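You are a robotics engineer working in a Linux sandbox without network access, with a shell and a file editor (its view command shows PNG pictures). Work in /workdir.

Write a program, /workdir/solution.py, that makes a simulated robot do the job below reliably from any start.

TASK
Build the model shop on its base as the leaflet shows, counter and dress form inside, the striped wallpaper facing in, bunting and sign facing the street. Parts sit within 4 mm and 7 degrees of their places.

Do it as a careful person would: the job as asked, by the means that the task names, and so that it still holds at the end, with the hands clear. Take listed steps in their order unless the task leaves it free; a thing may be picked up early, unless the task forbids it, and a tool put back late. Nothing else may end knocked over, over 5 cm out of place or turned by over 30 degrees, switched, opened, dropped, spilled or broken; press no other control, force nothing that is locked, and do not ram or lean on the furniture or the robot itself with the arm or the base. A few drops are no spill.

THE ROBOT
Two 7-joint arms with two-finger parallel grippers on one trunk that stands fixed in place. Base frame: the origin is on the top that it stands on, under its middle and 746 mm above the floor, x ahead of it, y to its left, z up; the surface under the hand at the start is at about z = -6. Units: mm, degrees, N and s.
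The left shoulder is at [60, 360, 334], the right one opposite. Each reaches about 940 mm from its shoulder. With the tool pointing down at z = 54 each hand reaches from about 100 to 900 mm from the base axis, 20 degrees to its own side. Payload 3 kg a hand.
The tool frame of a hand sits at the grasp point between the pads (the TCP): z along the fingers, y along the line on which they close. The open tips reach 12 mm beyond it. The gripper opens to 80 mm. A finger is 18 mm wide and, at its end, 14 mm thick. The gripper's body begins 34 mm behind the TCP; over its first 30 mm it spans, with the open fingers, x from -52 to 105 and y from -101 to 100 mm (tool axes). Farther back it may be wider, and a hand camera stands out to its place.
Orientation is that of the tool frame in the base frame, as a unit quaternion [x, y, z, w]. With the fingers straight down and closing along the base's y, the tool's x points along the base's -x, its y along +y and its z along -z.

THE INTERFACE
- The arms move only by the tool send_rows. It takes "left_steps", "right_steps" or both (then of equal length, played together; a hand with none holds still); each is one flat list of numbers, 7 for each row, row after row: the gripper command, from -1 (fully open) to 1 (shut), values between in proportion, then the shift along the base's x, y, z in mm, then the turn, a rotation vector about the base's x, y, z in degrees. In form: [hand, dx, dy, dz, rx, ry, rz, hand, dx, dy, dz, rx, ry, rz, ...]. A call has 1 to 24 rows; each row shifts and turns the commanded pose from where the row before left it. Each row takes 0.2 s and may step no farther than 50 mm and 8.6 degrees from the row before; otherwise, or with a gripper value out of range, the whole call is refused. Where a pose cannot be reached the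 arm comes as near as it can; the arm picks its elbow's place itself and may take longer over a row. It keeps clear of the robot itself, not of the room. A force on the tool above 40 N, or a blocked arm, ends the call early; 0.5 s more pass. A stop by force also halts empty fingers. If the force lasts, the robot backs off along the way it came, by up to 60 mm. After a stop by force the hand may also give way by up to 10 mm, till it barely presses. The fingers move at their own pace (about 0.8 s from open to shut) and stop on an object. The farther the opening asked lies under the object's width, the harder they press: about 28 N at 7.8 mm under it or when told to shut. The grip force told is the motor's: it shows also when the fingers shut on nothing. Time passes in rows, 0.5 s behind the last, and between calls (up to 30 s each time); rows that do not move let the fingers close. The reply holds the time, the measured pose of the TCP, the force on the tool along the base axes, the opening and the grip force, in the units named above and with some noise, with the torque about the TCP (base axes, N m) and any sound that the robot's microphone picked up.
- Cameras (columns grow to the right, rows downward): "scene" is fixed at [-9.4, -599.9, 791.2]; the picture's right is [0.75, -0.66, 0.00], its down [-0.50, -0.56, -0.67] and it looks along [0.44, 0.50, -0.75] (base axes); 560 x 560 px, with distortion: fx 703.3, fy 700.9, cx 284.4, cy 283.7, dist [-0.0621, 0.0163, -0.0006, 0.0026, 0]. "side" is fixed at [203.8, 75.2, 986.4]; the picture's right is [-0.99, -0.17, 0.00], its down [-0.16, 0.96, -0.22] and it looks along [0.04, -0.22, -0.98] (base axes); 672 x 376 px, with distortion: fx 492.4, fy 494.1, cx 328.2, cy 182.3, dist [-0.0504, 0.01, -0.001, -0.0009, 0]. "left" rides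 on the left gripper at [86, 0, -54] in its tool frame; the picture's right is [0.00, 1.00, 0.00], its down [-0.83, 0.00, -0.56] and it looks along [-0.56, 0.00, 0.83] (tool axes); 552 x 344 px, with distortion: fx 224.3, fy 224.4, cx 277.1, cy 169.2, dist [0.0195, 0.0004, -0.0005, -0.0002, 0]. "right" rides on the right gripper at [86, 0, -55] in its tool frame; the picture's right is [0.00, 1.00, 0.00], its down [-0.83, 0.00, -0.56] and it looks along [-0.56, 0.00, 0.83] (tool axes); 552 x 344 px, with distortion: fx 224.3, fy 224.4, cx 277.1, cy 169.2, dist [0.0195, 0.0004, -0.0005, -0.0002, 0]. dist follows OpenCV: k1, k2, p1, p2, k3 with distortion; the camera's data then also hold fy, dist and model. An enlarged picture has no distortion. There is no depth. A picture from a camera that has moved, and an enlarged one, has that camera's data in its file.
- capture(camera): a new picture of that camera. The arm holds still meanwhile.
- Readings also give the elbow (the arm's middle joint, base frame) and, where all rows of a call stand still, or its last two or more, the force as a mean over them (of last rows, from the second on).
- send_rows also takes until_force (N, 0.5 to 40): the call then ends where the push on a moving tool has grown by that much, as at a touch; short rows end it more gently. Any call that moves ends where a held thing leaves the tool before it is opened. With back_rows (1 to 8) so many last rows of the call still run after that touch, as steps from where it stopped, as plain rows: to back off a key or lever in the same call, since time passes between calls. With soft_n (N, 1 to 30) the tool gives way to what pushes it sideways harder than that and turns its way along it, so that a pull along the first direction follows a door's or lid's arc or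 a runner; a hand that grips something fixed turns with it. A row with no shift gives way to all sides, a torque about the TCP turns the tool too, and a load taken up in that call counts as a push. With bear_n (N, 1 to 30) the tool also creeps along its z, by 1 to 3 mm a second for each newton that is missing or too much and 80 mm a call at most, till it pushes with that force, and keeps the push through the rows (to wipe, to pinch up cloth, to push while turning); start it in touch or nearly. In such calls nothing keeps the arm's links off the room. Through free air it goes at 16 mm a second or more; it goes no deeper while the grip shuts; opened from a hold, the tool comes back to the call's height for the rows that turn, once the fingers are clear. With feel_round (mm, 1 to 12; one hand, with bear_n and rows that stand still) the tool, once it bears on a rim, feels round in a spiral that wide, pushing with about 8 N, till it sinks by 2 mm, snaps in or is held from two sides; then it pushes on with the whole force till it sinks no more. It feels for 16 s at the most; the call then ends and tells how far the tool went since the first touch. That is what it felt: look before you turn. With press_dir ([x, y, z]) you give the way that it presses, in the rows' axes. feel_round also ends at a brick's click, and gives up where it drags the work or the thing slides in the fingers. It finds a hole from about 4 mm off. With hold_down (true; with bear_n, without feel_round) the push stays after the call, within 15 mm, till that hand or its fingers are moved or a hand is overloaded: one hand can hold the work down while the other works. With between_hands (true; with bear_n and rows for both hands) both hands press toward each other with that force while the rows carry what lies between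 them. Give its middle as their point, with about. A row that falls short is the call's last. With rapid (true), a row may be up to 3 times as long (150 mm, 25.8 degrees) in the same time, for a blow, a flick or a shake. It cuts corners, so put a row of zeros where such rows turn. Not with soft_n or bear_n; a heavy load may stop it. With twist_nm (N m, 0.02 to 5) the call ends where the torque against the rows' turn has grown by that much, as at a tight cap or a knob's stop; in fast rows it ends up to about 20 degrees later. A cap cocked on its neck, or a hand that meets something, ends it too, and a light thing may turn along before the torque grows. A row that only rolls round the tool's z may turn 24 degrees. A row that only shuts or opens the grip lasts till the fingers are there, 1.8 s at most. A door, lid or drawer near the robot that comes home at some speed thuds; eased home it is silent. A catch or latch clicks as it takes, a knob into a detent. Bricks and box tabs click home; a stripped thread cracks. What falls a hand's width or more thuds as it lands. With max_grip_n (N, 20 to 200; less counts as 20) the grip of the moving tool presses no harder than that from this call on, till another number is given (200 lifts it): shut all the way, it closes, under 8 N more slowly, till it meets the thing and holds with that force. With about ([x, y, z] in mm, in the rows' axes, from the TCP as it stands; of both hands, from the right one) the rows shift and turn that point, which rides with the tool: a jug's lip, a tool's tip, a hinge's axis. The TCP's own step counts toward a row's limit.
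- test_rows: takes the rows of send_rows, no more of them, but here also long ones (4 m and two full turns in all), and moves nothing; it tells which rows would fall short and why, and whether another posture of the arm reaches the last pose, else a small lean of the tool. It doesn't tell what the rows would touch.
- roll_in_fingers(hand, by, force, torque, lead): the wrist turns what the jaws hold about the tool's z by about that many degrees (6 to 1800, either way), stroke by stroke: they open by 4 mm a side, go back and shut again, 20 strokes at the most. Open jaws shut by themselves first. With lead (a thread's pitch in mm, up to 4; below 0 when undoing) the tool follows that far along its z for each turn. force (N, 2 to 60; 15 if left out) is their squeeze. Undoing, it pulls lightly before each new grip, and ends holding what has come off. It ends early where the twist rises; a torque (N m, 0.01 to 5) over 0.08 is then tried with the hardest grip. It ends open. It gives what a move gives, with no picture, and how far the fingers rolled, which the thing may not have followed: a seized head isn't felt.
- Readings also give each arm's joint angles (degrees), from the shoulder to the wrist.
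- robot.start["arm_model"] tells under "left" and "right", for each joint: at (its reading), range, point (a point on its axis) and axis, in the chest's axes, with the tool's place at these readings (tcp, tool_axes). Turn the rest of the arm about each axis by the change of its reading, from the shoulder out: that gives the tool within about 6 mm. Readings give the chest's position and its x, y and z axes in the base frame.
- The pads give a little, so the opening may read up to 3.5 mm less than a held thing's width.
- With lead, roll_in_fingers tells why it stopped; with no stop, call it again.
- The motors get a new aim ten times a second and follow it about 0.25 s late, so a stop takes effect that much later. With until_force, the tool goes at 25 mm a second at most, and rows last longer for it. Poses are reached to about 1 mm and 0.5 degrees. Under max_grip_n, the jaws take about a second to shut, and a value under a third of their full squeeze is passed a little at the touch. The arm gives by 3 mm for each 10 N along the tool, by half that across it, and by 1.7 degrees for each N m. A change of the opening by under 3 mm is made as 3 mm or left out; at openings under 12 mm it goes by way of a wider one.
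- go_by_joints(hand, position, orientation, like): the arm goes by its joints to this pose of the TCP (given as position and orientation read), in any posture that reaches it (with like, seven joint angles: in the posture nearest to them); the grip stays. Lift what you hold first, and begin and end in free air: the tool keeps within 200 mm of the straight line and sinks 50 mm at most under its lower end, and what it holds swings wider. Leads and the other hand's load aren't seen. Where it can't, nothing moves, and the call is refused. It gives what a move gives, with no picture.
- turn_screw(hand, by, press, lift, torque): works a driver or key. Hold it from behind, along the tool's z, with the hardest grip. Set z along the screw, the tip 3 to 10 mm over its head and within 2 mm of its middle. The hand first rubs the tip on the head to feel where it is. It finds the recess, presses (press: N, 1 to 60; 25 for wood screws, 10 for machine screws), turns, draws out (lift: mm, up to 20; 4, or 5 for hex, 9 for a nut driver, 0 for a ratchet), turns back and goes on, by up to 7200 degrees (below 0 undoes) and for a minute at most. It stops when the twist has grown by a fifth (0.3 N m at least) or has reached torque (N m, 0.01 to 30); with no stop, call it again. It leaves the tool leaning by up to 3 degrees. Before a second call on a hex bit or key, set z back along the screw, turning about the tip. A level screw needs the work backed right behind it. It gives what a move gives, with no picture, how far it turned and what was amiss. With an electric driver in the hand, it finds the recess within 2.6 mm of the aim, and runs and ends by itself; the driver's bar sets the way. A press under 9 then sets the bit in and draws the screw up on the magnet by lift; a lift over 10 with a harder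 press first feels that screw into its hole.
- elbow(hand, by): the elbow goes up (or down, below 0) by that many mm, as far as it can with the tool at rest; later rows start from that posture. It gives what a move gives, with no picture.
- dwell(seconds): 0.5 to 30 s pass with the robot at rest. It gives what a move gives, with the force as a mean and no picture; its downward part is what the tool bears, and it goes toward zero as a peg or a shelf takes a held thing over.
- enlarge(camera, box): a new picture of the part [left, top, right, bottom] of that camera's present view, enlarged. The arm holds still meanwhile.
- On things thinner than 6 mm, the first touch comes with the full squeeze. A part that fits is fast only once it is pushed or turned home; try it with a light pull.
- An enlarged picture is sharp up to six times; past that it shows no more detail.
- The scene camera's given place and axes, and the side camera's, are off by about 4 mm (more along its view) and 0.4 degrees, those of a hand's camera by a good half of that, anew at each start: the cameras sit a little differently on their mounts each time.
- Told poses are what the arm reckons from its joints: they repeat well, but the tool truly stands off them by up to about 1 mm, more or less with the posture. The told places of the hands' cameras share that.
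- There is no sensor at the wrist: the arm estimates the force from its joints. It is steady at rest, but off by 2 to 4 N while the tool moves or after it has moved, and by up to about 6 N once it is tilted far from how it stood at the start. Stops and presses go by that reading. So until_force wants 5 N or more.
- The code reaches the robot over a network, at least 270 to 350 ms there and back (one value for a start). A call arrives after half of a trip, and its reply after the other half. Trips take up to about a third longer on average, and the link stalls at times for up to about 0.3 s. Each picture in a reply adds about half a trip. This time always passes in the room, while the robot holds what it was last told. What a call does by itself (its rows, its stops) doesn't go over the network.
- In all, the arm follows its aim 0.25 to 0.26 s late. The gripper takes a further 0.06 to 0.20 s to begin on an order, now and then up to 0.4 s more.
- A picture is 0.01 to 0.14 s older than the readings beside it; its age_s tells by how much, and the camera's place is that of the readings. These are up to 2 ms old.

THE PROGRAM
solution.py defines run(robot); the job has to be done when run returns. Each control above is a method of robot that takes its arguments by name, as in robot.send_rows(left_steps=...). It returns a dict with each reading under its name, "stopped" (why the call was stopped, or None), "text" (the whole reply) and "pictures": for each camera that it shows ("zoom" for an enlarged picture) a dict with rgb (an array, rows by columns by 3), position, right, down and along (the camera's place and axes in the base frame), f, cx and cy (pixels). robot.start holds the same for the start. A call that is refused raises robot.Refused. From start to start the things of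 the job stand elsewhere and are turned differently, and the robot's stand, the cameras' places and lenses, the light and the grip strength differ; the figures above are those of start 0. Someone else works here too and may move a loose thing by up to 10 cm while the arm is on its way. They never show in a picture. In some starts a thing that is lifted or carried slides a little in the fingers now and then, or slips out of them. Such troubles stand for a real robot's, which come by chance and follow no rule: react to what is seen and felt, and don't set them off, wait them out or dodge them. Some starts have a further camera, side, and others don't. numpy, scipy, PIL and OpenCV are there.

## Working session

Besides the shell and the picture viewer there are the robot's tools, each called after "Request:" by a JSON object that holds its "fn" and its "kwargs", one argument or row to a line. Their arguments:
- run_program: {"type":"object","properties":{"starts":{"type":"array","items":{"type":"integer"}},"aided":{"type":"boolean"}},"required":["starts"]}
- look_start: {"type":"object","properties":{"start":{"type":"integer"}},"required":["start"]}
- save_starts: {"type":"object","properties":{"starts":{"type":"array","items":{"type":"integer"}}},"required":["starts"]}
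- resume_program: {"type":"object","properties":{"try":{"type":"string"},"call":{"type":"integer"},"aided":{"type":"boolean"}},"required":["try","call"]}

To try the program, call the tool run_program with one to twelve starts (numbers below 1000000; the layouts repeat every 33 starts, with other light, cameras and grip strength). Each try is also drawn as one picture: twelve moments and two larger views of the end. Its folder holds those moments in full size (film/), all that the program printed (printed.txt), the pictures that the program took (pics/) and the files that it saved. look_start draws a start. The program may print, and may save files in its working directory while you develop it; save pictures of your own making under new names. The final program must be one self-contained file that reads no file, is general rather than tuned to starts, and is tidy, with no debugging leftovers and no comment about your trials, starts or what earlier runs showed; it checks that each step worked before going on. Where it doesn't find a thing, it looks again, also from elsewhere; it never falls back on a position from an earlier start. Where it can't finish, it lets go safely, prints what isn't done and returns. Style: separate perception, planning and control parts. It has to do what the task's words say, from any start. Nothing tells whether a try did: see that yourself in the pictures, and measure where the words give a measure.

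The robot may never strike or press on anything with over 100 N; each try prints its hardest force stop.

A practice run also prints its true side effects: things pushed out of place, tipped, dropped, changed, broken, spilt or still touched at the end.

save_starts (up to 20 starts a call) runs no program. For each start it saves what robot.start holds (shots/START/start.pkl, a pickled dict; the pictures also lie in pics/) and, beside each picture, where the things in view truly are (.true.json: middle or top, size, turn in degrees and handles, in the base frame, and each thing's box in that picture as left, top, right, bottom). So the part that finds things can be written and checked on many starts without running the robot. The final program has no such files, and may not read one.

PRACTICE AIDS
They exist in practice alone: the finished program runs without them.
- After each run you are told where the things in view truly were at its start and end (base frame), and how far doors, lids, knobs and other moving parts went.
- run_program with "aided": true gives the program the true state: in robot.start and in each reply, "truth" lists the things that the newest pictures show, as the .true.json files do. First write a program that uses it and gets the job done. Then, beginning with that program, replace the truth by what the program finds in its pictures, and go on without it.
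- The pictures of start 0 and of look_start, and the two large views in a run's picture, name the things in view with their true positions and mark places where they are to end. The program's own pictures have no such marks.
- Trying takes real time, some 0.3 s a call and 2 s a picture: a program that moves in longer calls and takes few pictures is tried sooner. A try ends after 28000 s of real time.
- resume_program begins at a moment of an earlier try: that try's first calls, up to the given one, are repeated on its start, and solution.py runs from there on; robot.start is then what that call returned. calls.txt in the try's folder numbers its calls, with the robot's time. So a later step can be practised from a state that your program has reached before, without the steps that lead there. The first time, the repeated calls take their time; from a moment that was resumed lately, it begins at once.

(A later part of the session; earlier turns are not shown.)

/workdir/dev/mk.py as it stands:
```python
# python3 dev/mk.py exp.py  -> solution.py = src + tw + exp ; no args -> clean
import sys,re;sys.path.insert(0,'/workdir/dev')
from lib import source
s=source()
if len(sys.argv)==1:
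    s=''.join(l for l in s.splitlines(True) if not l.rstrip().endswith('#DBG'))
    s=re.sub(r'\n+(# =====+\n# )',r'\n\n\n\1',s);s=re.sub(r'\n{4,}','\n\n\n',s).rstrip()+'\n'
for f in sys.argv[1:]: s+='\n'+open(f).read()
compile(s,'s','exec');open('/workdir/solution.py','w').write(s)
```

```bash
cd /workdir && cat dev/src/30_picture* dev/src/32_edges* dev/src/45_space* dev/tw.py
```

```text
# =============================================================================
# Perception: pictures
# =============================================================================

class Picture:
    """A picture of a hand's camera.

    mount: the camera's error on the hand, which calibration fills in.
    tool: the pose of that hand; robot: blocks for the parts of the robot that may stand in the view.
    """

    def __init__(self, data, mount):
        self.mount, self.tool, self.robot = mount, None, None
        self.rgb = np.asarray(data["rgb"], np.uint8)
        self.focal, self.centre = data["f"], np.array([data["cx"], data["cy"]])
        self.size = np.array(self.rgb.shape[1::-1])
        self.told = np.eye(4)
        self.told[:3, :3] = Rotation.from_matrix(np.c_[data["right"], data["down"], data["along"]]).as_matrix()
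        self.told[:3, 3] = data["position"]

    @property
    def camera(self):
        return self.told @ pose(*self.mount)

    @cached_property
    def light(self):
        """Linear in the light that fell, so that blurred edges lie where they should."""
        return (self.rgb.astype(np.float32) / 255) ** 2.2

    @cached_property
    def smooth_light(self):
        return cv2.GaussianBlur(self.light, (0, 0), 1.0)

    def pixels(self, seen):
        """Pixels of points that are given in the camera's frame."""
        return self.centre + self.focal * seen[..., :2] / np.maximum(seen[..., 2:], 1.0)

    def project(self, points):
        return self.pixels(apply(inverse(self.camera), points))

    def inside(self, pixels, border=0.0):
        return ((pixels > border) & (pixels < self.size - 1 - border)).all(-1)

    def on_level(self, pixels, z):
        """Where the rays through these pixels meet the level z."""
        camera = self.camera
        flat = (np.asarray(pixels, float) - self.centre) / self.focal
        rays = np.concatenate([flat, np.ones_like(flat[..., :1])], -1) @ camera[:3, :3].T
        return camera[:3, 3] + rays * (z - camera[2, 3]) / np.minimum(rays[..., 2:], -1e-3)

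    def sample(self, image, pixels):
        rows = pixels.reshape(-1, pixels.shape[-2], 2).astype(np.float32)
        values = cv2.remap(image, rows[..., 0], rows[..., 1], cv2.INTER_LINEAR, borderMode=cv2.BORDER_REPLICATE)
        return values.reshape(pixels.shape[:-1] + image.shape[2:])


# =============================================================================
# Perception: fitting the kit's shapes to the edges in pictures
# =============================================================================

HOLE_PLAY = 0.2
PAD_MIDDLE = 4.0


@dataclass
class Edges:
    """Points on a shape's edges. faces are the two normals there; dark points into a hole."""
    points: np.ndarray
    along: np.ndarray
    faces: np.ndarray
    dark: np.ndarray

    def __getitem__(self, chosen):
        return Edges(self.points[chosen], self.along[chosen], self.faces[chosen], self.dark[chosen])

    def __len__(self):
        return len(self.points)


def side_faces(shape):
    low, high = shape.rings[:-1], shape.rings[1:]
    return unit(np.cross(np.roll(low, -1, 1) - low, high - low))


@cache
def edges_of(shape):
    rings, sides = shape.rings, side_faces(shape)
    cap = np.tile(UP, (1, rings.shape[1], 1))
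    faces = np.concatenate([-cap, sides, cap])
    none = np.zeros(3)
    lines = [(*line, none) for group in ((rings, np.roll(rings, -1, 1), faces[:-1], faces[1:]),
                                         (rings[:-1], rings[1:], sides, np.roll(sides, 1, 1)))
             for line in zip(*(part.reshape(-1, 3) for part in group))]
    for x, y, length, width in shape.holes:
        corners = (x, y, shape.top) + np.array([(1, 1, 0), (-1, 1, 0), (-1, -1, 0), (1, -1, 0)]) * (
            length / 2 + HOLE_PLAY, width / 2 + HOLE_PLAY, 0)
        lines += [(a, b, UP, UP, np.cross(UP, unit(b - a))) for a, b in zip(corners, np.roll(corners, -1, 0))]
    samples = []
    for a, b, first, second, dark in lines:
        length = norm(b - a)
        count = int(np.ceil(length / 2 if length < 4 else np.sqrt(length) * 1.5))
        samples += [(a + (b - a) * (k + 1) / (count + 1), unit(b - a), (first, second), dark) for k in range(count)]
    return Edges(*map(np.array, zip(*samples)))


def hides_itself(shape, eye, points):
    """Which points on the shape it hides from the eye, both in its own frame."""
    hidden = np.zeros(len(points), bool)
    starts = points + 0.4 * unit(eye - points)
    for low, high, sides in zip(shape.rings[:-1], shape.rings[1:], side_faces(shape)):
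        if high[0, 2] > low[0, 2]:
            normals = np.vstack([sides, -UP, UP])
            outside = starts @ normals.T - np.r_[dot(sides, low), -low[0, 2], high[0, 2]] + 0.1
            closing = (starts - eye) @ normals.T
            with np.errstate(divide="ignore", invalid="ignore"):
                crossing = outside / closing
            enter = np.where(closing > 0, crossing, 0).max(1)
            hidden |= np.maximum(enter, 0) < np.where(closing < 0, crossing, 1).min(1)
    return hidden


def edges_facing(shape, eye):
    """The outline, the creases and the holes of a shape as an eye in its frame sees them."""
    edges = edges_of(shape)
    facing = dot(edges.faces, unit(eye - edges.points)[:, None])
    sharp = (dot(edges.faces[:, 0], edges.faces[:, 1]) < 0.6) | edges.dark.any(1)
    edges = edges[(facing.max(1) > 0) & ((facing.min(1) <= 0) | sharp & (facing.min(1) > 0.1))]
    return edges[~hides_itself(shape, eye, edges.points)]


def visible_edges(thing, picture, blockers=None):
    """The edges of a thing that a picture shows."""
    eye = picture.camera[:3, 3]
    edges = edges_facing(thing.shape, apply(inverse(thing.pose), eye) / thing.scale)
    points = apply(thing.pose, edges.points * thing.scale)
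    seen = picture.inside(picture.project(points), 4) & ((points - eye) @ picture.camera[:3, 2] > 20)
    seen[seen] = ~picture.robot.hide(eye, points[seen])
    if blockers is not None:
        seen[seen] = ~blockers.hide(eye, points[seen], 0.8)
    return edges[seen]


def finger_outline(opening):
    """The fingers as they stand in their own camera's view."""
    inner = opening / 2
    return Boxes.spanning(*[(-half, half, side * (inner + near), side * (inner + far), z0, z1) for side in (-1, 1)
                            for half, near, far, z0, z1 in ((10, 0.3, 15.5, -7.5, 13), (11.5, 8, 22, -19, -7),
                                                            (12, 13, 28, -40, -19))])


def normals_in_picture(thing, picture, edges):
    """Pixels of the edges, unit normals there (into the hole, at a hole's rim), and pixels for each mm."""
    def pixels(points):
        return picture.project(apply(thing.pose, points * thing.scale))

    at = pixels(edges.points)
    normals = unit(pixels(edges.points + edges.along) - at)[:, ::-1] * (1, -1)
    normals *= np.where(dot(pixels(edges.points + edges.dark) - at, normals) < 0, -1, 1)[:, None]
    depth = (apply(thing.pose, edges.points * thing.scale) - picture.camera[:3, 3]) @ picture.camera[:3, 2]
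    return at, normals, picture.focal / depth


def edge_profiles(picture, pixels, normals, dark, reach):
    """Offsets across the edges, in pixels, and how strong an edge there is at each."""
    offsets = np.arange(-np.ceil(reach) - 2, np.ceil(reach) + 2.1, 0.5)
    lines = pixels[:, None] + offsets[:, None] * normals[:, None]
    sideways = (normals[:, ::-1] * (1, -1))[:, None]
    light = np.mean([picture.sample(picture.light, lines + k * sideways) for k in (-3, -1.5, 0, 1.5, 3)], 0)
    slope = ndimage.gaussian_filter1d(light, 2.0, axis=1, order=1) / (light.mean(1, keepdims=True) + 0.02) * 5
    strength = np.where(dark[:, None], np.maximum(-slope.mean(-1), 0), norm(slope) / np.sqrt(3))
    return offsets, strength


def match_edges(thing, picture, edges, reach):
    """Look up to reach mm across each edge for it: pixels found, normals, weights, and pixels for each mm."""
    pixels, normals, density = normals_in_picture(thing, picture, edges)
    span = np.maximum(reach * density, 2.5)
    offsets, strength = edge_profiles(picture, pixels, normals, edges.dark.any(1), span.max())
    before, here, after = strength[:, :-2], strength[:, 1:-1], strength[:, 2:]
    away = offsets[1:-1] / span[:, None]
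    merit = np.sqrt(here) * np.exp(-away ** 2) * ((here >= before) & (here > after) & (np.abs(away) <= 1))
    pick = np.arange(len(edges)), merit.argmax(1)
    before, here, after = before[pick], here[pick], after[pick]
    offset = offsets[1:-1][pick[1]] + 0.25 * (before - after) / np.minimum(before - 2 * here + after, -1e-6)
    weights = np.clip((here - 0.04) / 0.16, 0, 1) * (merit[pick] > 0)
    return pixels + np.clip(offset, -span, span)[:, None] * normals, normals, weights, density


@dataclass
class Fit:
    """met tells, for each view and each point on its edges, whether the picture has an edge there."""
    values: np.ndarray
    met: list

    @property
    def share(self):
        return sum(map(sum, self.met)) / (sum(map(len, self.met)) + 15)

    @property
    def support(self):
        """How many more points are met than missed."""
        return sum((2 * met - 1).sum() for met in self.met)

    @property
    def worst_share(self):
        return min((met.mean() for met in self.met if len(met) > 20), default=1.0)


def fit_edges(views, place, sigmas, reaches):
    """Find the values that lay things' edges on those of the pictures.

    views: (thing, picture, blockers); place(values) sets poses, scales or mounts; sigmas: how well the
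    values, which begin at 0, are known before.
    """
    values, sigmas = np.zeros(len(sigmas)), np.asarray(sigmas, float)
    for reach in reaches:
        place(values)
        matches = []
        for thing, picture, blockers in views:
            edges = visible_edges(thing, picture, blockers)
            if len(edges):
                matches.append((thing, picture, edges.points, *match_edges(thing, picture, edges, reach)))
        if not matches:
            return Fit(values, [])
        found = np.concatenate([match[5] for match in matches])
        noise = np.concatenate([np.hypot(0.12 * reach + 0.05, 0.4 / match[6]) for match in matches])

        def misses(trial):
            place(trial)
            return np.concatenate([
                dot(picture.project(apply(thing.pose, points * thing.scale)) - pixels, normals) / density
                for thing, picture, points, pixels, normals, _, density in matches]) / noise

        miss = misses(values)
        slopes = np.array([misses(values + step) - miss for step in np.diag(sigmas) * 1e-3]).T * 1e3
        change = np.zeros(len(values))
        for _ in range(6):
            weighted = slopes.T * found / (1 + ((miss + slopes @ change) / 2) ** 2) ** 2 / 3
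            information = weighted @ slopes + np.eye(len(values))
            change = -np.linalg.solve(information, weighted @ miss + values / sigmas)
        values = values + change * sigmas
    met = found * (np.abs(misses(values)) < 2.5)
    return Fit(values, np.split(met, np.cumsum([len(match[5]) for match in matches])[:-1]))


def fit_pose(thing, pictures, sigmas, blockers, reaches, frame):
    """Refine a thing's pose. sigmas: x, y, z, rx, ry, rz in the frame, and perhaps the scale."""
    start, scale = inverse(frame) @ thing.pose, thing.scale
    spin = start[:3, 2] * thing.shape.round

    def place(values):
        thing.pose = frame @ pose(*values[:3], *(values[3:6] - spin * (spin @ values[3:6]))) @ start
        thing.scale = scale * (1 + values[6:].sum())

    return fit_edges([(thing, picture, blockers) for picture in pictures], place, np.maximum(sigmas, 1e-4), reaches)


def fit_standing(thing, pictures, blockers, reaches):
    """Refine the pose of a thing that rests on a level; height and tilt take up the arm's own errors."""
    return fit_pose(thing, pictures, (3, 3, 0.8, 0.1, 0.1, 3), blockers, reaches, pose(*thing.pose[:3, 3]))


def fit_held(part, tool, picture, sigmas, blockers, reaches, sags=(0,), swings=(0,)):
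    """Refine the pose of a held part, which may have sagged and swung between the pads."""
    pads = tool @ pose(z=PAD_MIDDLE, ry=np.degrees(np.arctan2(tool[2, 0], tool[2, 2])))
    start, found = inverse(pads) @ part.pose, []
    deepest = min(tool_gap(blockers, part.box(), part.pose), 0) - 2
    for sag, swing in itertools.product(sags, swings):
        part.pose = pads @ pose(z=-sag, ry=swing) @ start
        fit = fit_pose(part, [picture], np.maximum(sigmas, (0, 0, 1.5 * bool(sag), 0, 0, 0)), blockers, reaches, pads)
        if not found or tool_gap(blockers, part.box(), part.pose) > deepest:
            found.append((fit.support - 12 * bool(found), fit, part.pose))
    _, fit, part.pose = max(found, key=first)
    if fit is not found[0][1]: note("SAG", found[0][0], fit.support)  #DBG
    return fit


def fit_mount(base, pictures, base_sigmas, rise):
    """(fit, base, camera's error on its hand) by pictures all round the base, which is first taken that much higher."""
    twin, start, mount = copy.copy(base), shifted(base.pose, rise * UP), np.zeros(6)
    views = [(twin, copy.copy(picture), None) for picture in pictures]

    def place(values):
        twin.pose, twin.scale, mount[:] = start @ pose(*values[:6]), base.scale * (1 + values[6]), values[7:13]
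        for (_, view, _), picture, error in zip(views, pictures, values[13:].reshape(-1, 6)):
            view.told, view.mount = picture.told @ pose(*error), mount

    sigmas = base_sigmas + [2] * 3 + [0.25] * 3 + ([0.3] * 3 + [0.06] * 3) * len(pictures)
    return fit_edges(views, place, sigmas, (7, 4, 2.5, 1.5, 0.8, 0.5)), twin, mount

# =============================================================================
# Planning: free space
# =============================================================================

OTHER = {"left": "right", "right": "left"}
CAMERA_TILT = 34.2
CAMERA_IN_TOOL = np.array([86.0, 0.0, -54.5])
HAND_BODY = (Boxes.spanning((-21, 21, -95, 95, -45, -34), (-21, 21, -102, 102, -112, -45), (-45, 45, -45, 45, -150, -100),
                            (-52, -20, -17, 17, -84, -46), (20, 80, -8, 8, -100, -68))
             + Boxes.spanning((-13, 13, -17, 17, -26, 0)).moved(pose(*CAMERA_IN_TOOL, ry=-CAMERA_TILT) @ pose(x=-1, z=1)))
MOVING_BALLS = (BALL_LINK >= 2) & (BALL_LINK <= 6)
EASY_POSTURE = np.array([0.0, 0.0, 0.0, 120.0, 0.0, 60.0, -45.0])
JOINT_WEIGHT = np.array([1.5, 2.0, 1.2, 1.2, 0.7, 0.7, 0.3])
# Postures in which an arm waits, turned away from the work, while the other one moves.
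RESTS = {"left": np.array([[0, -38, 0, 142, 0, 76, -45]], float),
         "right": np.array([[-41, -28, -19, 138, -9, 69, -9], [-79, -25, 0, 137, 0, 68, -35],
                            [0, -45, -50, 136, -33, 79, 12]], float)}


def hand_boxes(opening, spare=0.0):
    """The hand in its tool frame; the fingers also cover the spare opening."""
    inner, outer = opening / 2, min(opening + spare, 80) / 2
    fingers = [(-half, half, side * inner, side * (outer + thick), z0, z1) for side in (-1, 1)
< truncated 9 characters >      for half, thick, z0, z1 in ((9.2, 14.5, -7, 10), (7, 14.5, 9, 12.3), (10.5, 21, -19, -7),
                                           (10.5, 27, -35, -19))]
    return Boxes.spanning(*fingers) + HAND_BODY


def tool_frame(heading, lean=0.0):
    """The fingers point down and then lean toward the heading, which is where the camera looks."""
    return pose(rz=heading) @ pose(ry=180 - lean)


def strain(joints):
    """How awkward postures are: far from the easy one, or near the end of a joint's travel."""
    room = np.minimum(joints - JOINT_LOW - (0, 0, 0, 25, 0, 0, 0), JOINT_HIGH - (0, 0, 0, -8, 0, 25, 0) - joints)
    return ((np.maximum(25 - room, 0) / 10) ** 2).sum(-1) + (((joints - EASY_POSTURE) / 100) ** 2) @ JOINT_WEIGHT / 2


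def travel(a, b):
    return norm((np.asarray(a) - b) * JOINT_WEIGHT)


def ball_gap(centres, radii, others, other_radii):
    squares = dot(centres, centres)[..., None] + dot(others, others)[..., None, :] - 2 * centres @ others.swapaxes(-1, -2)
    return (np.sqrt(np.maximum(squares, 0)) - radii[:, None] - other_radii).min((-1, -2))


def tool_gap(obstacles, tool, T):
    """Distance from the blocks of a tool to the obstacles, for any array of its poses."""
    poses = T[..., None, :, :] @ tool.poses
    halves = np.broadcast_to(tool.halves, poses.shape[:-2] + (3,))
    return obstacles.gaps(poses.reshape(-1, 4, 4), halves.reshape(-1, 3)).reshape(poses.shape[:-2]).min(-1)


def seen_from(T, points):
    return (points - T[..., None, :3, 3]) @ T[..., :3, :3]


def keep_off_gap(tool, T):
    return (tool.distances(seen_from(T, KEEP_OFF[:, :3])).min(-1) - KEEP_OFF[:, 3]).min(-1)


class Space:
    """The free space of one arm while the other stands still. bare and load are blocks in the tool frame."""

    def __init__(self, hand, obstacles, other_joints, bare, load=None):
        self.hand, self.obstacles, self.bare, self.load = hand, obstacles, bare, load
        self.other = arm_balls(OTHER[hand], other_joints)

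    def arm_gap(self, joints):
        """Room that postures leave beyond the margins to the robot itself and to the things."""
        balls = arm_balls(self.hand, joints)
        outer, inner = BALL_LINK >= 5, (BALL_LINK == 1) | (BALL_LINK == 2)
        free, links = balls[..., BALL_LINK >= 2, :], balls[..., MOVING_BALLS, :]
        radii = BALL_RADIUS[BALL_LINK >= 2]
        return np.min([
            ball_gap(balls[..., outer, :], BALL_RADIUS[outer], balls[..., inner, :], BALL_RADIUS[inner]) - 22,
            ball_gap(free, radii, self.other[BALL_LINK > 0], BALL_RADIUS[BALL_LINK > 0]) - 24,
            ball_gap(free, radii, POST_BALLS[:, :3], POST_BALLS[:, 3]) - 12,
            3 * keep_off_gap(self.bare, tool_pose(self.hand, joints)),
            (self.obstacles.distances(links).min(-1) - BALL_RADIUS[MOVING_BALLS]).min(-1) - 25], 0)

    def gap(self, joints, margin=25.0):
        T = tool_pose(self.hand, joints)
        gaps = [self.arm_gap(joints), tool_gap(self.obstacles, self.bare, T) - margin]
        if self.load:
            robot = np.concatenate([self.other, POST_BALLS[:, :3]])
            radii = np.concatenate([BALL_RADIUS, POST_BALLS[:, 3]])
            gaps += [(self.load.distances(seen_from(T, robot))[..., 0] - radii).min(-1) - margin,
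                     tool_gap(self.obstacles + COLUMNS, self.load, T) - margin]
        return np.min(gaps, 0)

    def best_posture(self, poses, near=None):
        """(cost, posture at the first pose) to run through the poses in straight lines, or None."""
        chain = first = postures(self.hand, poses[0])
        costs = np.zeros(len(first))
        for T in poses:
            if not len(first):
                return None
            options = postures(self.hand, T)
            if not len(options):
                return None
            steps = travel(chain[:, None], options)
            chain = options[steps.argmin(1)]
            costs = np.maximum(costs, strain(chain))
            keep = (steps.min(1) < 75) & (costs < 9)
            first, chain, costs = first[keep], chain[keep], costs[keep]
            gaps = self.arm_gap(chain)
            costs = np.maximum(costs, strain(chain) + (np.maximum(25 - gaps, 0) / 15) ** 2)
            first, chain, costs = first[gaps > 0], chain[gaps > 0], costs[gaps > 0]
        if not len(first):
            return None
        if near is not None:
            costs = costs + travel(first, near) / 500
        return costs.min(), first[costs.argmin()]

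    def route(self, start, goal, seed=0):
        """Postures that lead from start to goal in straight joint moves, or None."""
        least = min(0.0, self.gap(np.array([start, goal])).min() - 1)

        def passes(a, b):
            return self.gap(np.linspace(a, b, int(travel(a, b) / 4) + 2)).min() >= least

        if passes(start, goal):
            return [goal]
        random = np.random.default_rng(seed)
        reached = [[], []]
        for spread in (15, 25, 40, 40, 60, 60):
            vias = start + random.uniform(size=(150, 1)) * (goal - start) + random.normal(0, spread, (150, 7))
            vias = np.clip(vias, JOINT_LOW + 25, JOINT_HIGH - 15)
            vias = vias[(self.gap(vias) > 10) & (tool_pose(self.hand, vias)[:, 0, 3] > -50)]
            for via in vias[np.argsort(travel(vias, start) + travel(vias, goal))][:25]:
                ends = [passes(start, via), passes(via, goal)]
                if all(ends):
                    return [via, goal]
                if any(ends):
                    reached[ends.index(True)].append(via)
        for a, b in sorted(itertools.product(*reached), key=lambda pair: travel(*pair))[:100]:
            if passes(a, b):
                return [a, b, goal]
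        return None


# development only: fill a World from the truth
def fill_world(W,T,leaf_x=None):
    by={}
    for t in T: by.setdefault(t['name'],[]).append(t)
    b=by['shop base'][0]; s=b['size'][0]/190; W.set_scale(s); W.table=b['foot_top_z'][0]
    P=lambda t,z=None: pose(t['centre'][0],t['centre'][1],W.table if z is None else z,rz=t['yaw'])
    W.base.pose=P(b,W.table+14*s)
    lw=by['long shop wall'][0]; W.rack.pose=P(lw,W.table+14*s)@pose(0,-90*s,0)
    for n,m in {'stand':'dress form stand','counter':'shop counter','roof':'shop roof','chimney':'chimney','dress form':'dress form'}.items():
        if m in by: W.things[n].pose=P(by[m][0])
    for n,t in zip(['left pot','middle pot'],by.get('rose pot',[])): W.things[n].pose=P(t)
    for p in W.parts:
        if p.berth: p.pose=W.rack.at(*p.berth);p.carrier='rack'
    l=by.get('shop leaflet')
    if l:
        l=l[0]; F=pose(l['centre'][0],l['centre'][1],W.table,rz=l['yaw']+90)@pose(-l['size'][1]/2)
    else: F=pose(leaf_x,-200,W.table)
    W.backdrop=Boxes.spanning((0,200,-1500,1500,-30,305)).moved(F@pose(ry=31))+backdrop([])
import pickle
def keep(name,p,png=True):
    if png: cv2.imwrite(name+'.png',p.rgb[::-1,::-1,::-1])
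    pickle.dump({k:v for k,v in p.__dict__.items() if k in('tool','mount','rgb','focal','centre','size','told')}|{'rb':(p.robot.poses.astype('f'),p.robot.halves)},open(name+'.pkl','wb'))
def fetch(f):
    p=Picture.__new__(Picture);p.__dict__.update(pickle.load(open(f,'rb')));return fix(p)
def fix(p):
    p.robot=Boxes(*p.rb) if hasattr(p,'rb') else finger_outline(p.opening).moved(p.tool)+COLUMNS;return p
def say(rig,h,tag=''):
    r=rig.reply;print(tag,'t',r['time'],h,r[h+'_position'],'F',r[h+'_contact_force'],'T',r[h+'_wrist_torque'],'w',r[h+'_width'],r[h+'_gripper_force'],r['stopped'],[l for l in r['text'].split('\n') if not l.startswith(('left_','right_','chest','time','left joints','right joints','truth'))])
def draw(things,p,blockers=None,gain=.7,k=1,reach=None):
    im=(255*(p.rgb/255)**gain).astype(np.uint8)
    if k!=1: im=cv2.resize(im,None,fx=k,fy=k,interpolation=cv2.INTER_CUBIC)
    for t in things:
        e=visible_edges(t,p,blockers)
        if not len(e): continue
        u,n,d=normals_in_picture(t,p,e);f,_,w,_=match_edges(t,p,e,.5)
        good=w*(np.abs(dot(f-u,n))/d<2.5*np.hypot(.11,.4/d))
        for a,g in zip(u,good): cv2.circle(im,tuple(int(round(x)) for x in ((a+.5)*k-.5)*16),int(1.1*16),(0,255,0) if g>.5 else (0,255,255) if g>0 else (255,0,0),-1,cv2.LINE_AA,4)
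    return im[::-1,::-1]
class Spy:
    """logs refusals and gathers the truth"""
    def __init__(s,robot): s.r=robot;s.seen={};s.start=robot.start;s.Refused=robot.Refused;s.last={};s.note(robot.start)
    def note(s,r):
        for t in r.get('truth',[]): s.seen[t['name'],tuple(t['centre'])]=t
        if r.get('truth'):
            s.last=r['truth'];A=LOG.setdefault('all',{})
            for n in {t['name'] for t in s.last}:
                new=[t for t in s.last if t['name']==n];old=[k for k in A if k[0]==n]
                if len(new)<len(old): old=[min(old,key=lambda k:norm(np.subtract(k[1],t['centre']))) for t in new]
                for k in set(old): del A[k]
                for t in new: A[n,tuple(t['centre'])]=t
            LOG['truth']=list(A.values())
    def __getattr__(s,k):
        f=getattr(s.r,k)
        def g(**a):
            try: r=f(**a)
            except s.Refused as e: note('REFUSED',k,{x:np.round(v,1).tolist() if isinstance(v,list) else v for x,v in a.items()},e);raise
            if k in('enlarge','capture'): s.note(r)
            LOG['t']=r.get('time',LOG['t'])
            if k in('send_rows','go_by_joints'):
                x=[l for l in r['text'].split('\n') if l and not l.startswith(('left_','right_','chest','time','left joints','right joints','truth'))]
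                if r['stopped'] or any('ound' in l for l in x): note('  REPLY',k,[l[:36] if 'as much as was asked' in l else l for l in x])
            if k=='go_by_joints':
                e=np.abs(np.array(r[a['hand']+'_joint angles'])-a['like']).max()
                if e>6 or r['stopped']: note('GO off',e,r['stopped'],np.round(a['like']),r[a['hand']+'_joint angles'])
            if k=='send_rows' and 'out of reach' in r['text']: note('SHORT',[l for l in r['text'].split('\n') if 'out of reach' in l])
            return r
        return g
np.set_printoptions(suppress=True,precision=2,linewidth=200)
LOG={'n':0,'t':0,'f':None,'pics':True,'all':{}}
def note(*a):
    if LOG['f'] is None: LOG['f']=open('log.txt','w')
    print(f"{LOG['t']:6.0f}",*[round(float(x),3) if isinstance(x,(float,np.floating)) else x for x in a],file=LOG['f'],flush=True)
def shot(thing,p,blockers,fit):
    LOG['n']+=1;name=f"{LOG['n']:03d}_{thing.name.replace(' ','_')}"
    note('  fit',name,f'{fit.worst_share:.2f}/{sum(map(len,fit.met))}',fit.values,'true-est',truth_miss(thing,p))
    d={k:v for k,v in p.__dict__.items() if k in('tool','mount','focal','centre','size','told')}|{'rb':(p.robot.poses.astype('f'),p.robot.halves)}
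    if not hasattr(p,'file'): p.file=name+'.jpg';cv2.imwrite(p.file,p.rgb[::-1,::-1,::-1],[cv2.IMWRITE_JPEG_QUALITY,96,cv2.IMWRITE_JPEG_SAMPLING_FACTOR,cv2.IMWRITE_JPEG_SAMPLING_FACTOR_444])
    pickle.dump((name,p.file,d,thing.name,thing.pose,thing.scale,None if blockers is None else (blockers.poses,blockers.halves)),open('shots.pkl','ab'))
def shots(run):
    f=open(run+'/shots.pkl','rb');out={};W=World()
    while True:
        try: name,file,d,n,P,s,b=pickle.load(f)
        except EOFError: return out
        p=Picture.__new__(Picture);p.__dict__.update(d);fix(p);p.rgb=np.ascontiguousarray(cv2.imread(run+'/'+file)[::-1,::-1,::-1]);p.file=file
        import copy;t=copy.copy(W.things[n]);t.pose=P;t.scale=s;out[int(name[:3])]=(t,p,None if b is None else Boxes(*b))

NAMES={'stand':'dress form stand','counter':'shop counter','roof':'shop roof','chimney':'chimney','dress form':'dress form','base':'shop base','rack':'wall rack','long wall':'long shop wall','left wall':'short shop wall','right wall':'short shop wall','window':'window panel','gate':'gate panel','sign':'shop sign','lamp':'street lamp','left pot':'rose pot','middle pot':'rose pot'}
def truth_miss(thing,p):
    c=thing.at(z=(thing.shape.top+thing.shape.bottom)/2)[:3,3];T=[t for t in LOG.get('truth',[]) if t['name']==NAMES[thing.name]]
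    if not T: return ''
    t=min(T,key=lambda t:norm(t['centre']-c));d=(t['centre']-c)
    return f"{d.round(1)} tilt {t['tilt']}"+(f" !!! tool {(d@p.tool[:3,:3]).round(1)}" if norm(d)>3 else '')
def slim(p):
    return {k:v for k,v in p.__dict__.items() if k in('tool','mount','focal','centre','size','told')}|{'rb':(p.robot.poses.astype('f'),p.robot.halves),'jpg':cv2.imencode('.jpg',p.rgb,[cv2.IMWRITE_JPEG_QUALITY,97,cv2.IMWRITE_JPEG_SAMPLING_FACTOR,cv2.IMWRITE_JPEG_SAMPLING_FACTOR_444])[1]}
def unslim(d):
    p=Picture.__new__(Picture);p.__dict__.update(d);p.rgb=cv2.imdecode(d['jpg'],1);return fix(p)
def state(W):
    return dict(table=W.table,scale=W.base.scale,room=W.room.astype('f2'),bd=(W.backdrop.poses,W.backdrop.halves),st=(W.strays.poses,W.strays.halves),
      things={n:(t.pose,getattr(t,'carrier',None),t.hold and (t.hold.hand,t.hold.pose,t.hold.width,t.hold.taken) if isinstance(t,Part) else None) for n,t in W.things.items()})
def unstate(d,W=None):
    W=W or World();W.table=d['table'];W.set_scale(d['scale']);W.room=d['room'].astype(float);W.backdrop=Boxes(*d['bd']);W.strays=Boxes(*d['st'])
    for n,(P,c,h) in d['things'].items():
        t=W.things[n];t.pose=P
        if isinstance(t,Part): t.carrier=c;t.hold=h and Hold(*h)
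    return W
def HOOK(kind,*a):
    if kind=='carry': return DROP(*a)
    eyes,pics,*more=a;LOG['k']=LOG.get('k',0)+1;note('  saved',LOG['k'],kind)
    pickle.dump(dict(kind=kind,world=state(eyes.world),pics=[slim(p) for p in pics],name=more and more[0].name,area=more and more[1],truth=list(LOG['all'].values())),open(f"look{LOG['k']:02d}.pkl",'wb'))
def DROP(*a): pass
def look(f):
    d=pickle.load(open(f,'rb'));W=unstate(d['world']);return W,[unslim(p) for p in d['pics']],d['name'] and W.things[d['name']],d
def report(b,robot):
    W=b.world
    if not robot.start.get('truth'): return
    try:
        b.mover.park('right');robot.seen.clear()
        for hd in (90,-90):
            b.eyes.aim('left',W.base.at(z=30)[:3,3],(yaw_of(W.base.pose)+hd,0,300));keep(f'end{hd}',b.rig.look('left',W.base.corners(60)))
    except Trouble as e: note('report',e)
    T=list(robot.seen.values());t=[t for t in T if t['name']=='shop base'][0];s=W.base.scale
    B=pose(*t['centre'],rz=t['yaw'])@pose(z=7*s);V=World();V.set_scale(s);V.base.pose=B;bad=[]
    for p in V.parts:
        p.pose=V.seated_pose(p);c=p.at(z=p.shape.top/2)[:3,3];C=[t for t in T if t['name']==NAMES[p.name]]
        if not C: note('END',p.name,'unseen');continue
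        t=min(C,key=lambda t:norm(t['centre']-c));d=(t['centre']-c)@B[:3,:3];dy=min(abs(wrap(t['yaw']-yaw_of(B)-a)) for a in p.turns)*(not p.shape.round)
        note('END',p.name,d.round(1),t['tilt'],dy)
        if norm(d)>2.6 or t['tilt']>4 or dy>4: bad.append((p.name,d.round(1).tolist(),t['tilt'],round(dy)))
    print('BAD',bad[:2],len(bad))
def EXPERIMENT(*a): pass
```

```bash
cd /workdir && python3 dev/mk.py && wc solution.py && grep -n "DBG\|note(\|HOOK" solution.py; cat dev/e_wig.py; cat dev/e_drop.py; cat dev/lg.py dev/env.py dev/ed.py dev/show.py dev/pushes.py
```

```text
  2446  14272 120236 solution.py
# development: compare ways to get a part into its hole
RND=np.random.default_rng(1)
def EXPERIMENT(self,part,plan,tool_at,height,look):
    if part.name not in('counter','stand','left wall','chimney','sign','lamp','left pot','middle pot'): return
    rig,hand,goal=self.rig,plan.place.hand,plan.goal
    def path(points,**o):
        start=rig.aim[hand];P=np.r_[[start[:3,3]],points];rows=np.c_[np.diff(P,axis=0),np.zeros((len(points),3))]
        rig.reply=rig.robot.r.send_rows(**rig.steps(hand,rows),**o)
        rig.aim[hand]=shifted(start,(rig.pose(hand)[:3,3] if rig.stop or 'soft_n' in o else P[-1])-start[:3,3])
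    def ring(b,hs,r,per): return [tool_at(h,b+r*np.array([np.cos(2*np.pi*k/per),np.sin(2*np.pi*k/per)]))[:3,3] for k,h in enumerate(hs)]
    def A(b): rig.move(hand,tool_at(goal.entry-5,b),1,6)
    def B(b): path(ring(b,np.linspace(goal.entry+1,goal.entry-2.4,21),0.9,5)+ring(b,goal.entry-np.array([3,4,5]),0,5),until_force=8)
    def C(b): path(ring(b,np.linspace(goal.entry+1,goal.entry-2.4,21),1.5,7)+ring(b,goal.entry-np.array([3,4,5]),0,5),until_force=10)
    def D(b):
        A(b)
        if height()>goal.entry-3:
            h=height();path(ring(b,np.linspace(h+.3,h-1.8,21),1.1,6)+ring(b,goal.entry-np.array([3,4,5]),0,5),until_force=8)
    for rnd in range(4):
        b=RND.normal(0,.45,2)
        for f in RND.permutation([A,B,C,D]):
            rig.move(hand,tool_at(goal.entry+3,b),2,8);t=rig.reply['time'];f(b);h=height()
            note('EXP',f.__name__,part.name.replace(' ','_'),int(h<goal.entry-3),round(goal.entry-h,1),b,(inverse(goal.pose(0))@part.pose)[:2,3],rig.force(hand),round(rig.reply['time']-t,1),rig.stop[:18])
            rig.move(hand,shifted(rig.aim[hand],(goal.entry+3-h)*UP),2.5)
            look(NARROW)
# development: let each part fall once, some seconds after it was lifted
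RND=np.random.default_rng();FALL={}
_pick,_check,_insist=Hands.pick,Mover.check_load,Builder.insist
_shut=Hands.shut
def shut(self,part,plan):
    h=_shut(self,part,plan)
    if part.name not in FALL and plan.goal and part.name in ONLY: FALL[part.name]=LOG['t']+RND.uniform(2.5,10)
    return h
def check_load(self,hand):
    part=self.world.held(hand)
    if part and LOG['t']>FALL.get(part.name,1e9):
        FALL[part.name]=1e9;note('LETGO');self.rig.set_opening(hand,part.hold.width+8);self.rig.set_opening(hand,0)
    return _check(self,hand)
def insist(self,step,*a):
    try: _insist(self,step,*a)
    except Trouble as e:
        if step!=self.fit or a[0].hold or a[0].name in('roof',): raise
        note('GAVEUP',a[0].name);HOOK('stuck',self.eyes,[],a[0],None);SKIP.append(a[0].name)
_fit=Builder.fit
SKIP=[]
def fit(self,part):
    if part.name not in SKIP and part.support not in SKIP: _fit(self,part)
Hands.shut,Mover.check_load,Builder.insist,Builder.fit=shut,check_load,insist,fit
ONLY=[p.name for p in kit_parts()]
# compact log: one line per carry; only odd ones unless 'all'
import sys,re,glob
def ints(s): return ','.join(f'{float(x):.0f}' for x in s.split())
for f in sorted(glob.glob('/workdir/runs/'+sys.argv[1]+'/log.txt')):
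    print('#',f.split('/')[-2]);line='';odd=False
    def flush():
        global line,odd
        if line and (odd or len(sys.argv)>2): print(line[:460])
        line='';odd=False
    for l in open(f):
        w=l.split()
        if len(w)<2: continue
        k=w[1];m=re.search(r'\[([^\]]*)\] tilt (\d+)',l);miss=f' ({ints(m[1])} t{m[2]})' if m and '!!!' in l else ''
        if k=='====': flush();line=w[0]+' '+re.sub(r'(\d+\.\d)\d+',r'\1',' '.join(w[2:])).replace(' to base','').replace(' lean ',' L').replace('.0 ',' ')+':';odd='rescue' in l or 'handover' in l
        elif k=='pushed': line+=f' p{float(w[4]):.0f}';odd|=line.count(' p')>5
        elif k=='confirm':
            if 0<=float(w[-1])<.55: line+=f' c:{w[2][:4]}{float(w[-1]):.2f}';odd=True
        elif k=='fit':
            s=float(w[3].split('/')[0])
            if s<.45 or miss: line+=f' [{w[2][:7]} {w[3]}{miss}]';odd=True
        elif k=='sighted':
            a,b=map(float,re.findall(r' (\d\.\d+|0)(?= )',l[7:])[:2])
            if a<.8 or miss: line+=f' S:{w[2][:4]} {a:.2f}/{b:.2f}{miss}';odd=True
        elif k=='examined':
            a,b=map(float,re.findall(r' (\d+\.\d+)',l[7:])[:2]);line+=f' E:{w[2][:4]} {a:.2f} t{b:.0f}{miss}';odd|=a<.8 or bool(miss)
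        elif k=='saved':
            if w[3] in('wide','all','close'): line+=f' {w[3][0]}{w[2]}'
        elif k=='inspected':
            if float(w[2])<.5: line+=f' i{float(w[2]):.2f}';odd|=float(w[2])<.42
        elif k=='aligned':
            if float(w[-1])<.6: line+=f' a{float(w[-1]):.2f}'
        elif k=='lift': line+=' ^'+w[0]
        elif k=='calibrated':
            if miss: line+=' CAL'+miss;odd=True
        elif k in('EXP','shut','END','GO','shares','centre'): pass
        elif k=='REPLY':
            if 'left the tool' in l: line+=' DROP'+w[0];odd=True
            elif 'ound' in l or 'block' in l or 'above 40' in l or 'go_by' in l: line+=' {'+w[0]+re.sub(r'stopped in row \d+ \(\w+ hand\)','',' '.join(w[2:]))[:110]+'}';odd=True
        elif k=='REFUSED': line+=' REF'
        elif k=='TROUBLE': line+=' <'+' '.join(w[2:]).replace('the ','').replace('is not where it was','LOST')[:60]+'>';odd=True
        else: line+=' <'+re.sub(r'(\d+\.\d\d)\d+',r'\1',' '.join(w[1:]))[:90]+'>';odd=True
    flush()
import sys,time,pickle,glob,os;sys.path.insert(0,'/workdir/dev')
from lib import source
from truths import truth
exec(source());exec(open('/workdir/dev/tw.py').read())
np.set_printoptions(suppress=True,linewidth=150,precision=2)
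if os.path.exists("/workdir/tmp/m.png"): os.remove("/workdir/tmp/m.png")
def sv(im,n='m'): cv2.imwrite(f'/workdir/tmp/{n}.png',np.ascontiguousarray(im[...,::-1]))
def tile(ims,cols):
    h=max(i.shape[0] for i in ims);w=max(i.shape[1] for i in ims);o=np.zeros((h*((len(ims)+cols-1)//cols),w*cols,3),np.uint8)
    for k,i in enumerate(ims): o[k//cols*h:k//cols*h+i.shape[0],k%cols*w:k%cols*w+i.shape[1]]=i
    return o
def plan_view(W,extra=(),k=.75):
    im=np.full((int(1200*k),int(750*k),3),255,np.uint8);uv=lambda P:np.int32(np.c_[P[:,0],450-P[:,1]]*k)
    m=cv2.resize(np.uint8(W.room.T[::-1]<=0),(int(700*k),int(1200*k)),interpolation=0)>0;im[:,:m.shape[1]][m]=(225,225,225)
    def bx(B,c,t=1):
        for i in range(len(B.poses)): cv2.polylines(im,[cv2.convexHull(uv(B[i:i+1].corners()))],True,c,t)
    bx(W.backdrop.moved(pose(26)),(200,120,0));bx(W.strays,(255,0,0));bx(COLUMNS,(0,0,0));bx(blocks(W.things.values()),(0,0,255))
    for e in extra: bx(e,(0,160,0))
    for t in W.parts:
        if t.loose: cv2.putText(im,t.name[:5],tuple(map(int,uv(t.middle[None])[0]+(8,0))),0,.35,(160,0,160))
    return im[int(130*k):int(1120*k)]
def last(run,kind=None):
    for f in sorted(glob.glob(f'/workdir/runs/{run}/look*.pkl'),key=lambda f:-int(f.split('look')[1][:-4])):
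        r=look(f)
        if kind in(None,r[3]['kind']): LOG['truth']=r[3]['truth'];return r
def sub(f,*pairs):
    import glob
    f=glob.glob('/workdir/dev/'+(f if f.endswith('.py') else 'src/'+f+'*.py'))[0];s=open(f).read()
    for a,b in zip(pairs[::2],pairs[1::2]):
        assert a in s,(f,a);s=s.replace(a,b)
    open(f,'w').write(s)
def between(f,a,b,new):
    import glob
    f=glob.glob('/workdir/dev/'+(f if f.endswith('.py') else 'src/'+f+'*.py'))[0];s=open(f).read()
    i=s.index(a);j=len(s) if b is None else s.index(b,i);open(f,'w').write(s[:i]+new+s[j:])
exec(open('/workdir/dev/env.py').read())
S=shots(glob.glob('/workdir/runs/'+sys.argv[1]+'*')[0]);ims=[]
for a in sys.argv[2:]:
    ks=list(map(int,a.split('+')));p=S[ks[0]][1]
    im=draw([S[ks[0]][0]],p,S[ks[0]][2]).copy()
    for k in ks[1:]:
        o=draw([S[k][0]],p,S[k][2]);m=(o!=draw([],p)).any(-1);im[m]=o[m]
    cv2.putText(im,a+' '+S[ks[0]][0].name,(4,14),0,.5,(255,0,255),1,cv2.LINE_AA);ims.append(im)
sv(tile(ims,3 if len(ims)>4 or len(ims)==3 else 2))
import sys,glob,re,collections
D=collections.defaultdict(list)
for f in sorted(sum((glob.glob('/workdir/runs/'+a+'/log.txt') for a in sys.argv[1:]),[])):
    cur=None
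    for l in open(f):
        m=re.search(r'==== (.*) (left|right) [\d.]+ lean (\S+) to (\w+)',l)
        if m:
            cur=[f'L{float(m[3]):.0f}'] if abs(float(m[3]))>1 else []
            if m[4]!='None': D[m[1].replace('left ','').replace('right ','').replace('middle ','')].append(cur)
        m=re.search(r'(pushed|felt) \S+ \S+ (\S+) .*\[([^\]]*)\]',l)
        if m and cur is not None and len(cur)<5: cur.append(m[1][0]+f"{float(m[2]):.1f}"+('('+','.join(f'{float(x):.1f}' for x in m[3].split())+')' if float(m[2])>2 or m[1]=='felt' else ''))
for k,v in D.items(): print(k,' | '.join(' '.join(c) for c in v if c and c[-1][0]!='L'))
```

Request:
{"fn": "run_program", "kwargs": {
  "starts": [9,10]
}}

```text
start 9: the program ran to its end; ended at 1342 s after 803 calls; force stops 0; side effects: none; picture: runs/032_start9/film.png
truly, at the start (base frame, mm): shop base middle [363.0, -320.0, -2.0], turned -86.0 degrees; shop counter middle [102.0, -485.0, 7.0], turned 139.0 degrees; dress form stand middle [500.0, -157.0, 14.0], turned -52.0 degrees; dress form middle [265.0, -393.0, 8.0], turned 17.0 degrees; long shop wall middle [515.0, -30.0, 38.0], turned -89.0 degrees; short shop wall middle [371.0, 14.0, 38.0], turned -89.0 degrees; short shop wall middle [421.0, -80.0, 38.0], turned -89.0 degrees; gate panel middle [419.0, 10.0, 38.0], turned -89.0 degrees; window panel middle [467.0, -31.0, 38.0], turned -89.0 degrees; shop roof middle [532.0, -419.0, 0.0], turned 63.0 degrees; shop sign middle [324.0, 3.0, 14.0], turned -89.0 degrees; chimney middle [403.0, -538.0, 8.0], turned 107.0 degrees; rose pot middle [334.0, -461.0, 7.0], turned -175.0 degrees; rose pot middle [182.0, -230.0, 7.0], turned -116.0 degrees; street lamp middle [326.0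, -82.0, 41.0], turned -89.0 degrees; shop leaflet middle [711.0, -301.0, 115.0], turned -86.0 degrees
truly, at the end (base frame, mm): shop base middle [389.0, -298.0, -2.0], turned -143.0 degrees; dress form stand middle [378.0, -332.0, 19.0], turned 66.0 degrees; dress form middle [378.0, -332.0, 44.0], turned 46.0 degrees; long shop wall middle [419.0, -337.0, 38.0], turned -143.0 degrees; short shop wall middle [464.0, -270.0, 38.0], turned 127.0 degrees; short shop wall middle [342.0, -362.0, 38.0], turned -53.0 degrees; gate panel middle [427.0, -265.0, 38.0], turned -143.0 degrees; window panel middle [363.0, -313.0, 38.0], turned -143.0 degrees; shop roof middle [403.0, -316.0, 83.0], turned -143.0 degrees; shop sign middle [403.0, -295.0, 101.0], turned -143.0 degrees; chimney middle [363.0, -360.0, 101.0], turned 127.0 degrees; rose pot middle [432.0, -217.0, 12.0], turned 27.0 degrees; street lamp middle [299.0, -315.0, 41.0], turned -128.0 degrees; book page middle [297.0, -679.0, 4.0], turned -85.0 degrees; spacer strip middle [296.0, -780.0, 2.0], turned 5.0 degrees; spacer strip middle [300.0, -825.0, 2.0], turned 5.0 degrees

start 10: the program ran to its end; ended at 3699 s after 1963 calls; force stops 0; side effects: none; picture: runs/032_start10/film.png
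truly, at the start (base frame, mm): shop base middle [272.0, -303.0, 1.0], turned 161.0 degrees; shop counter middle [304.0, -466.0, 9.0], turned -18.0 degrees; dress form stand middle [330.0, 13.0, 15.0], turned -123.0 degrees; dress form middle [539.0, -286.0, 10.0], turned -114.0 degrees; long shop wall middle [437.0, -97.0, 37.0], turned -90.0 degrees; short shop wall middle [308.0, -54.0, 37.0], turned -90.0 degrees; short shop wall middle [351.0, -140.0, 37.0], turned -90.0 degrees; gate panel middle [351.0, -59.0, 37.0], turned -90.0 degrees; window panel middle [394.0, -97.0, 37.0], turned -90.0 degrees; shop roof middle [440.0, -420.0, 3.0], turned -82.0 degrees; shop sign middle [265.0, -64.0, 15.0], turned -90.0 degrees; chimney middle [130.0, -457.0, 10.0], turned 117.0 degrees; rose pot middle [362.0, -549.0, 9.0], turned 20.0 degrees; rose pot middle [232.0, -566.0, 9.0], turned 157.0 degrees; street lamp middle [265.0, -140.0, 40.0], turned -90.0 degrees; book page middle [439.0, -698.0, 7.0], turned -88.0 degrees
truly, at the end (base frame, mm): shop base middle [314.0, -266.0, 1.0], turned 162.0 degrees; shop counter middle [334.0, -298.0, 14.0], turned -18.0 degrees; dress form stand middle [283.0, -277.0, 20.0], turned -133.0 degrees; dress form middle [282.0, -277.0, 43.0], turned 150.0 degrees; long shop wall middle [300.0, -309.0, 37.0], turned 162.0 degrees; short shop wall middle [374.0, -308.0, 37.0], turned 72.0 degrees; short shop wall middle [241.0, -266.0, 37.0], turned -108.0 degrees; gate panel middle [359.0, -277.0, 37.0], turned 162.0 degrees; window panel middle [289.0, -256.0, 37.0], turned 162.0 degrees; shop roof middle [308.0, -286.0, 78.0], turned 162.0 degrees; shop sign middle [324.0, -275.0, 94.0], turned 162.0 degrees; chimney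 middle [255.0, -279.0, 94.0], turned -108.0 degrees; rose pot middle [362.0, -549.0, 9.0], turned 20.0 degrees; rose pot middle [232.0, -566.0, 9.0], turned 157.0 degrees; book page middle [248.0, -703.0, 7.0], turned -88.0 degrees; spacer strip middle [241.0, -804.0, 6.0], turned 2.0 degrees
Not done, since the lamp is not where it was. Not seated: left pot, middle pot.
```

View /workdir/runs/032_start10/film.png

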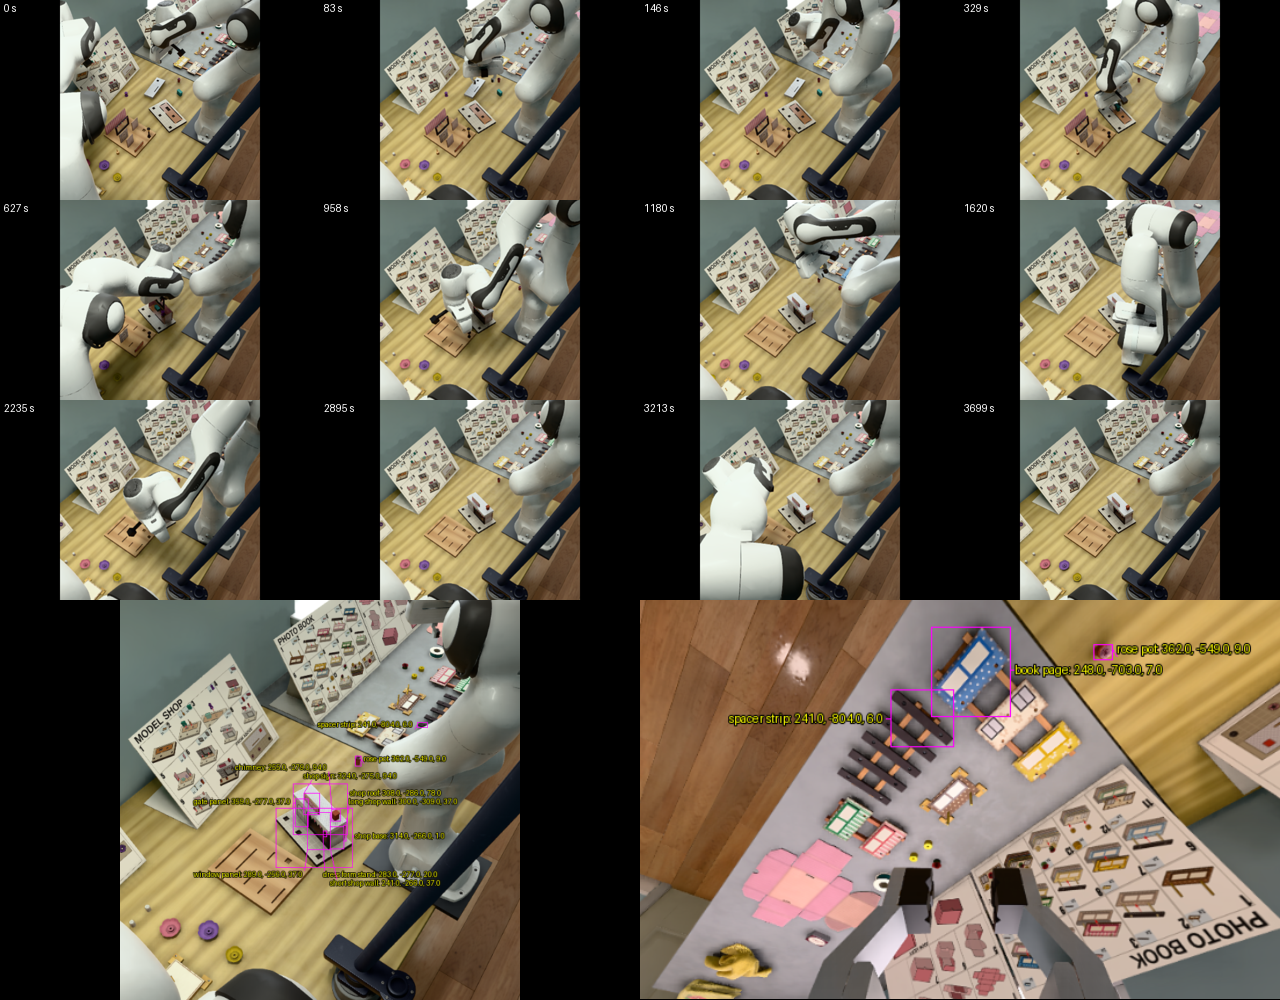

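```bash
cd /workdir && ls runs/032_start10 runs/032_start10/film; head -3 runs/032_start10/calls.txt; grep -n -i "left the\|thud\|stop" runs/032_start10/calls.txt | head; ls runs/032_start10/pics | wc -l; df -h . | tail -1
```

```text
runs/032_start10:
calls.txt
film
film.png
pics
printed.txt
solution.py

runs/032_start10/film:
00_0s.png
01_83s.png
02_146s.png
03_329s.png
04_627s.png
05_958s.png
06_1180s.png
07_1620s.png
08_2235s.png
09_2895s.png
10_3213s.png
11_3699s.png
1 1.1 s send_rows
2 3.1 s send_rows
3 5.0 s go_by_joints
2212
/dev/vda        252G  5.9G   76G   8% /
```

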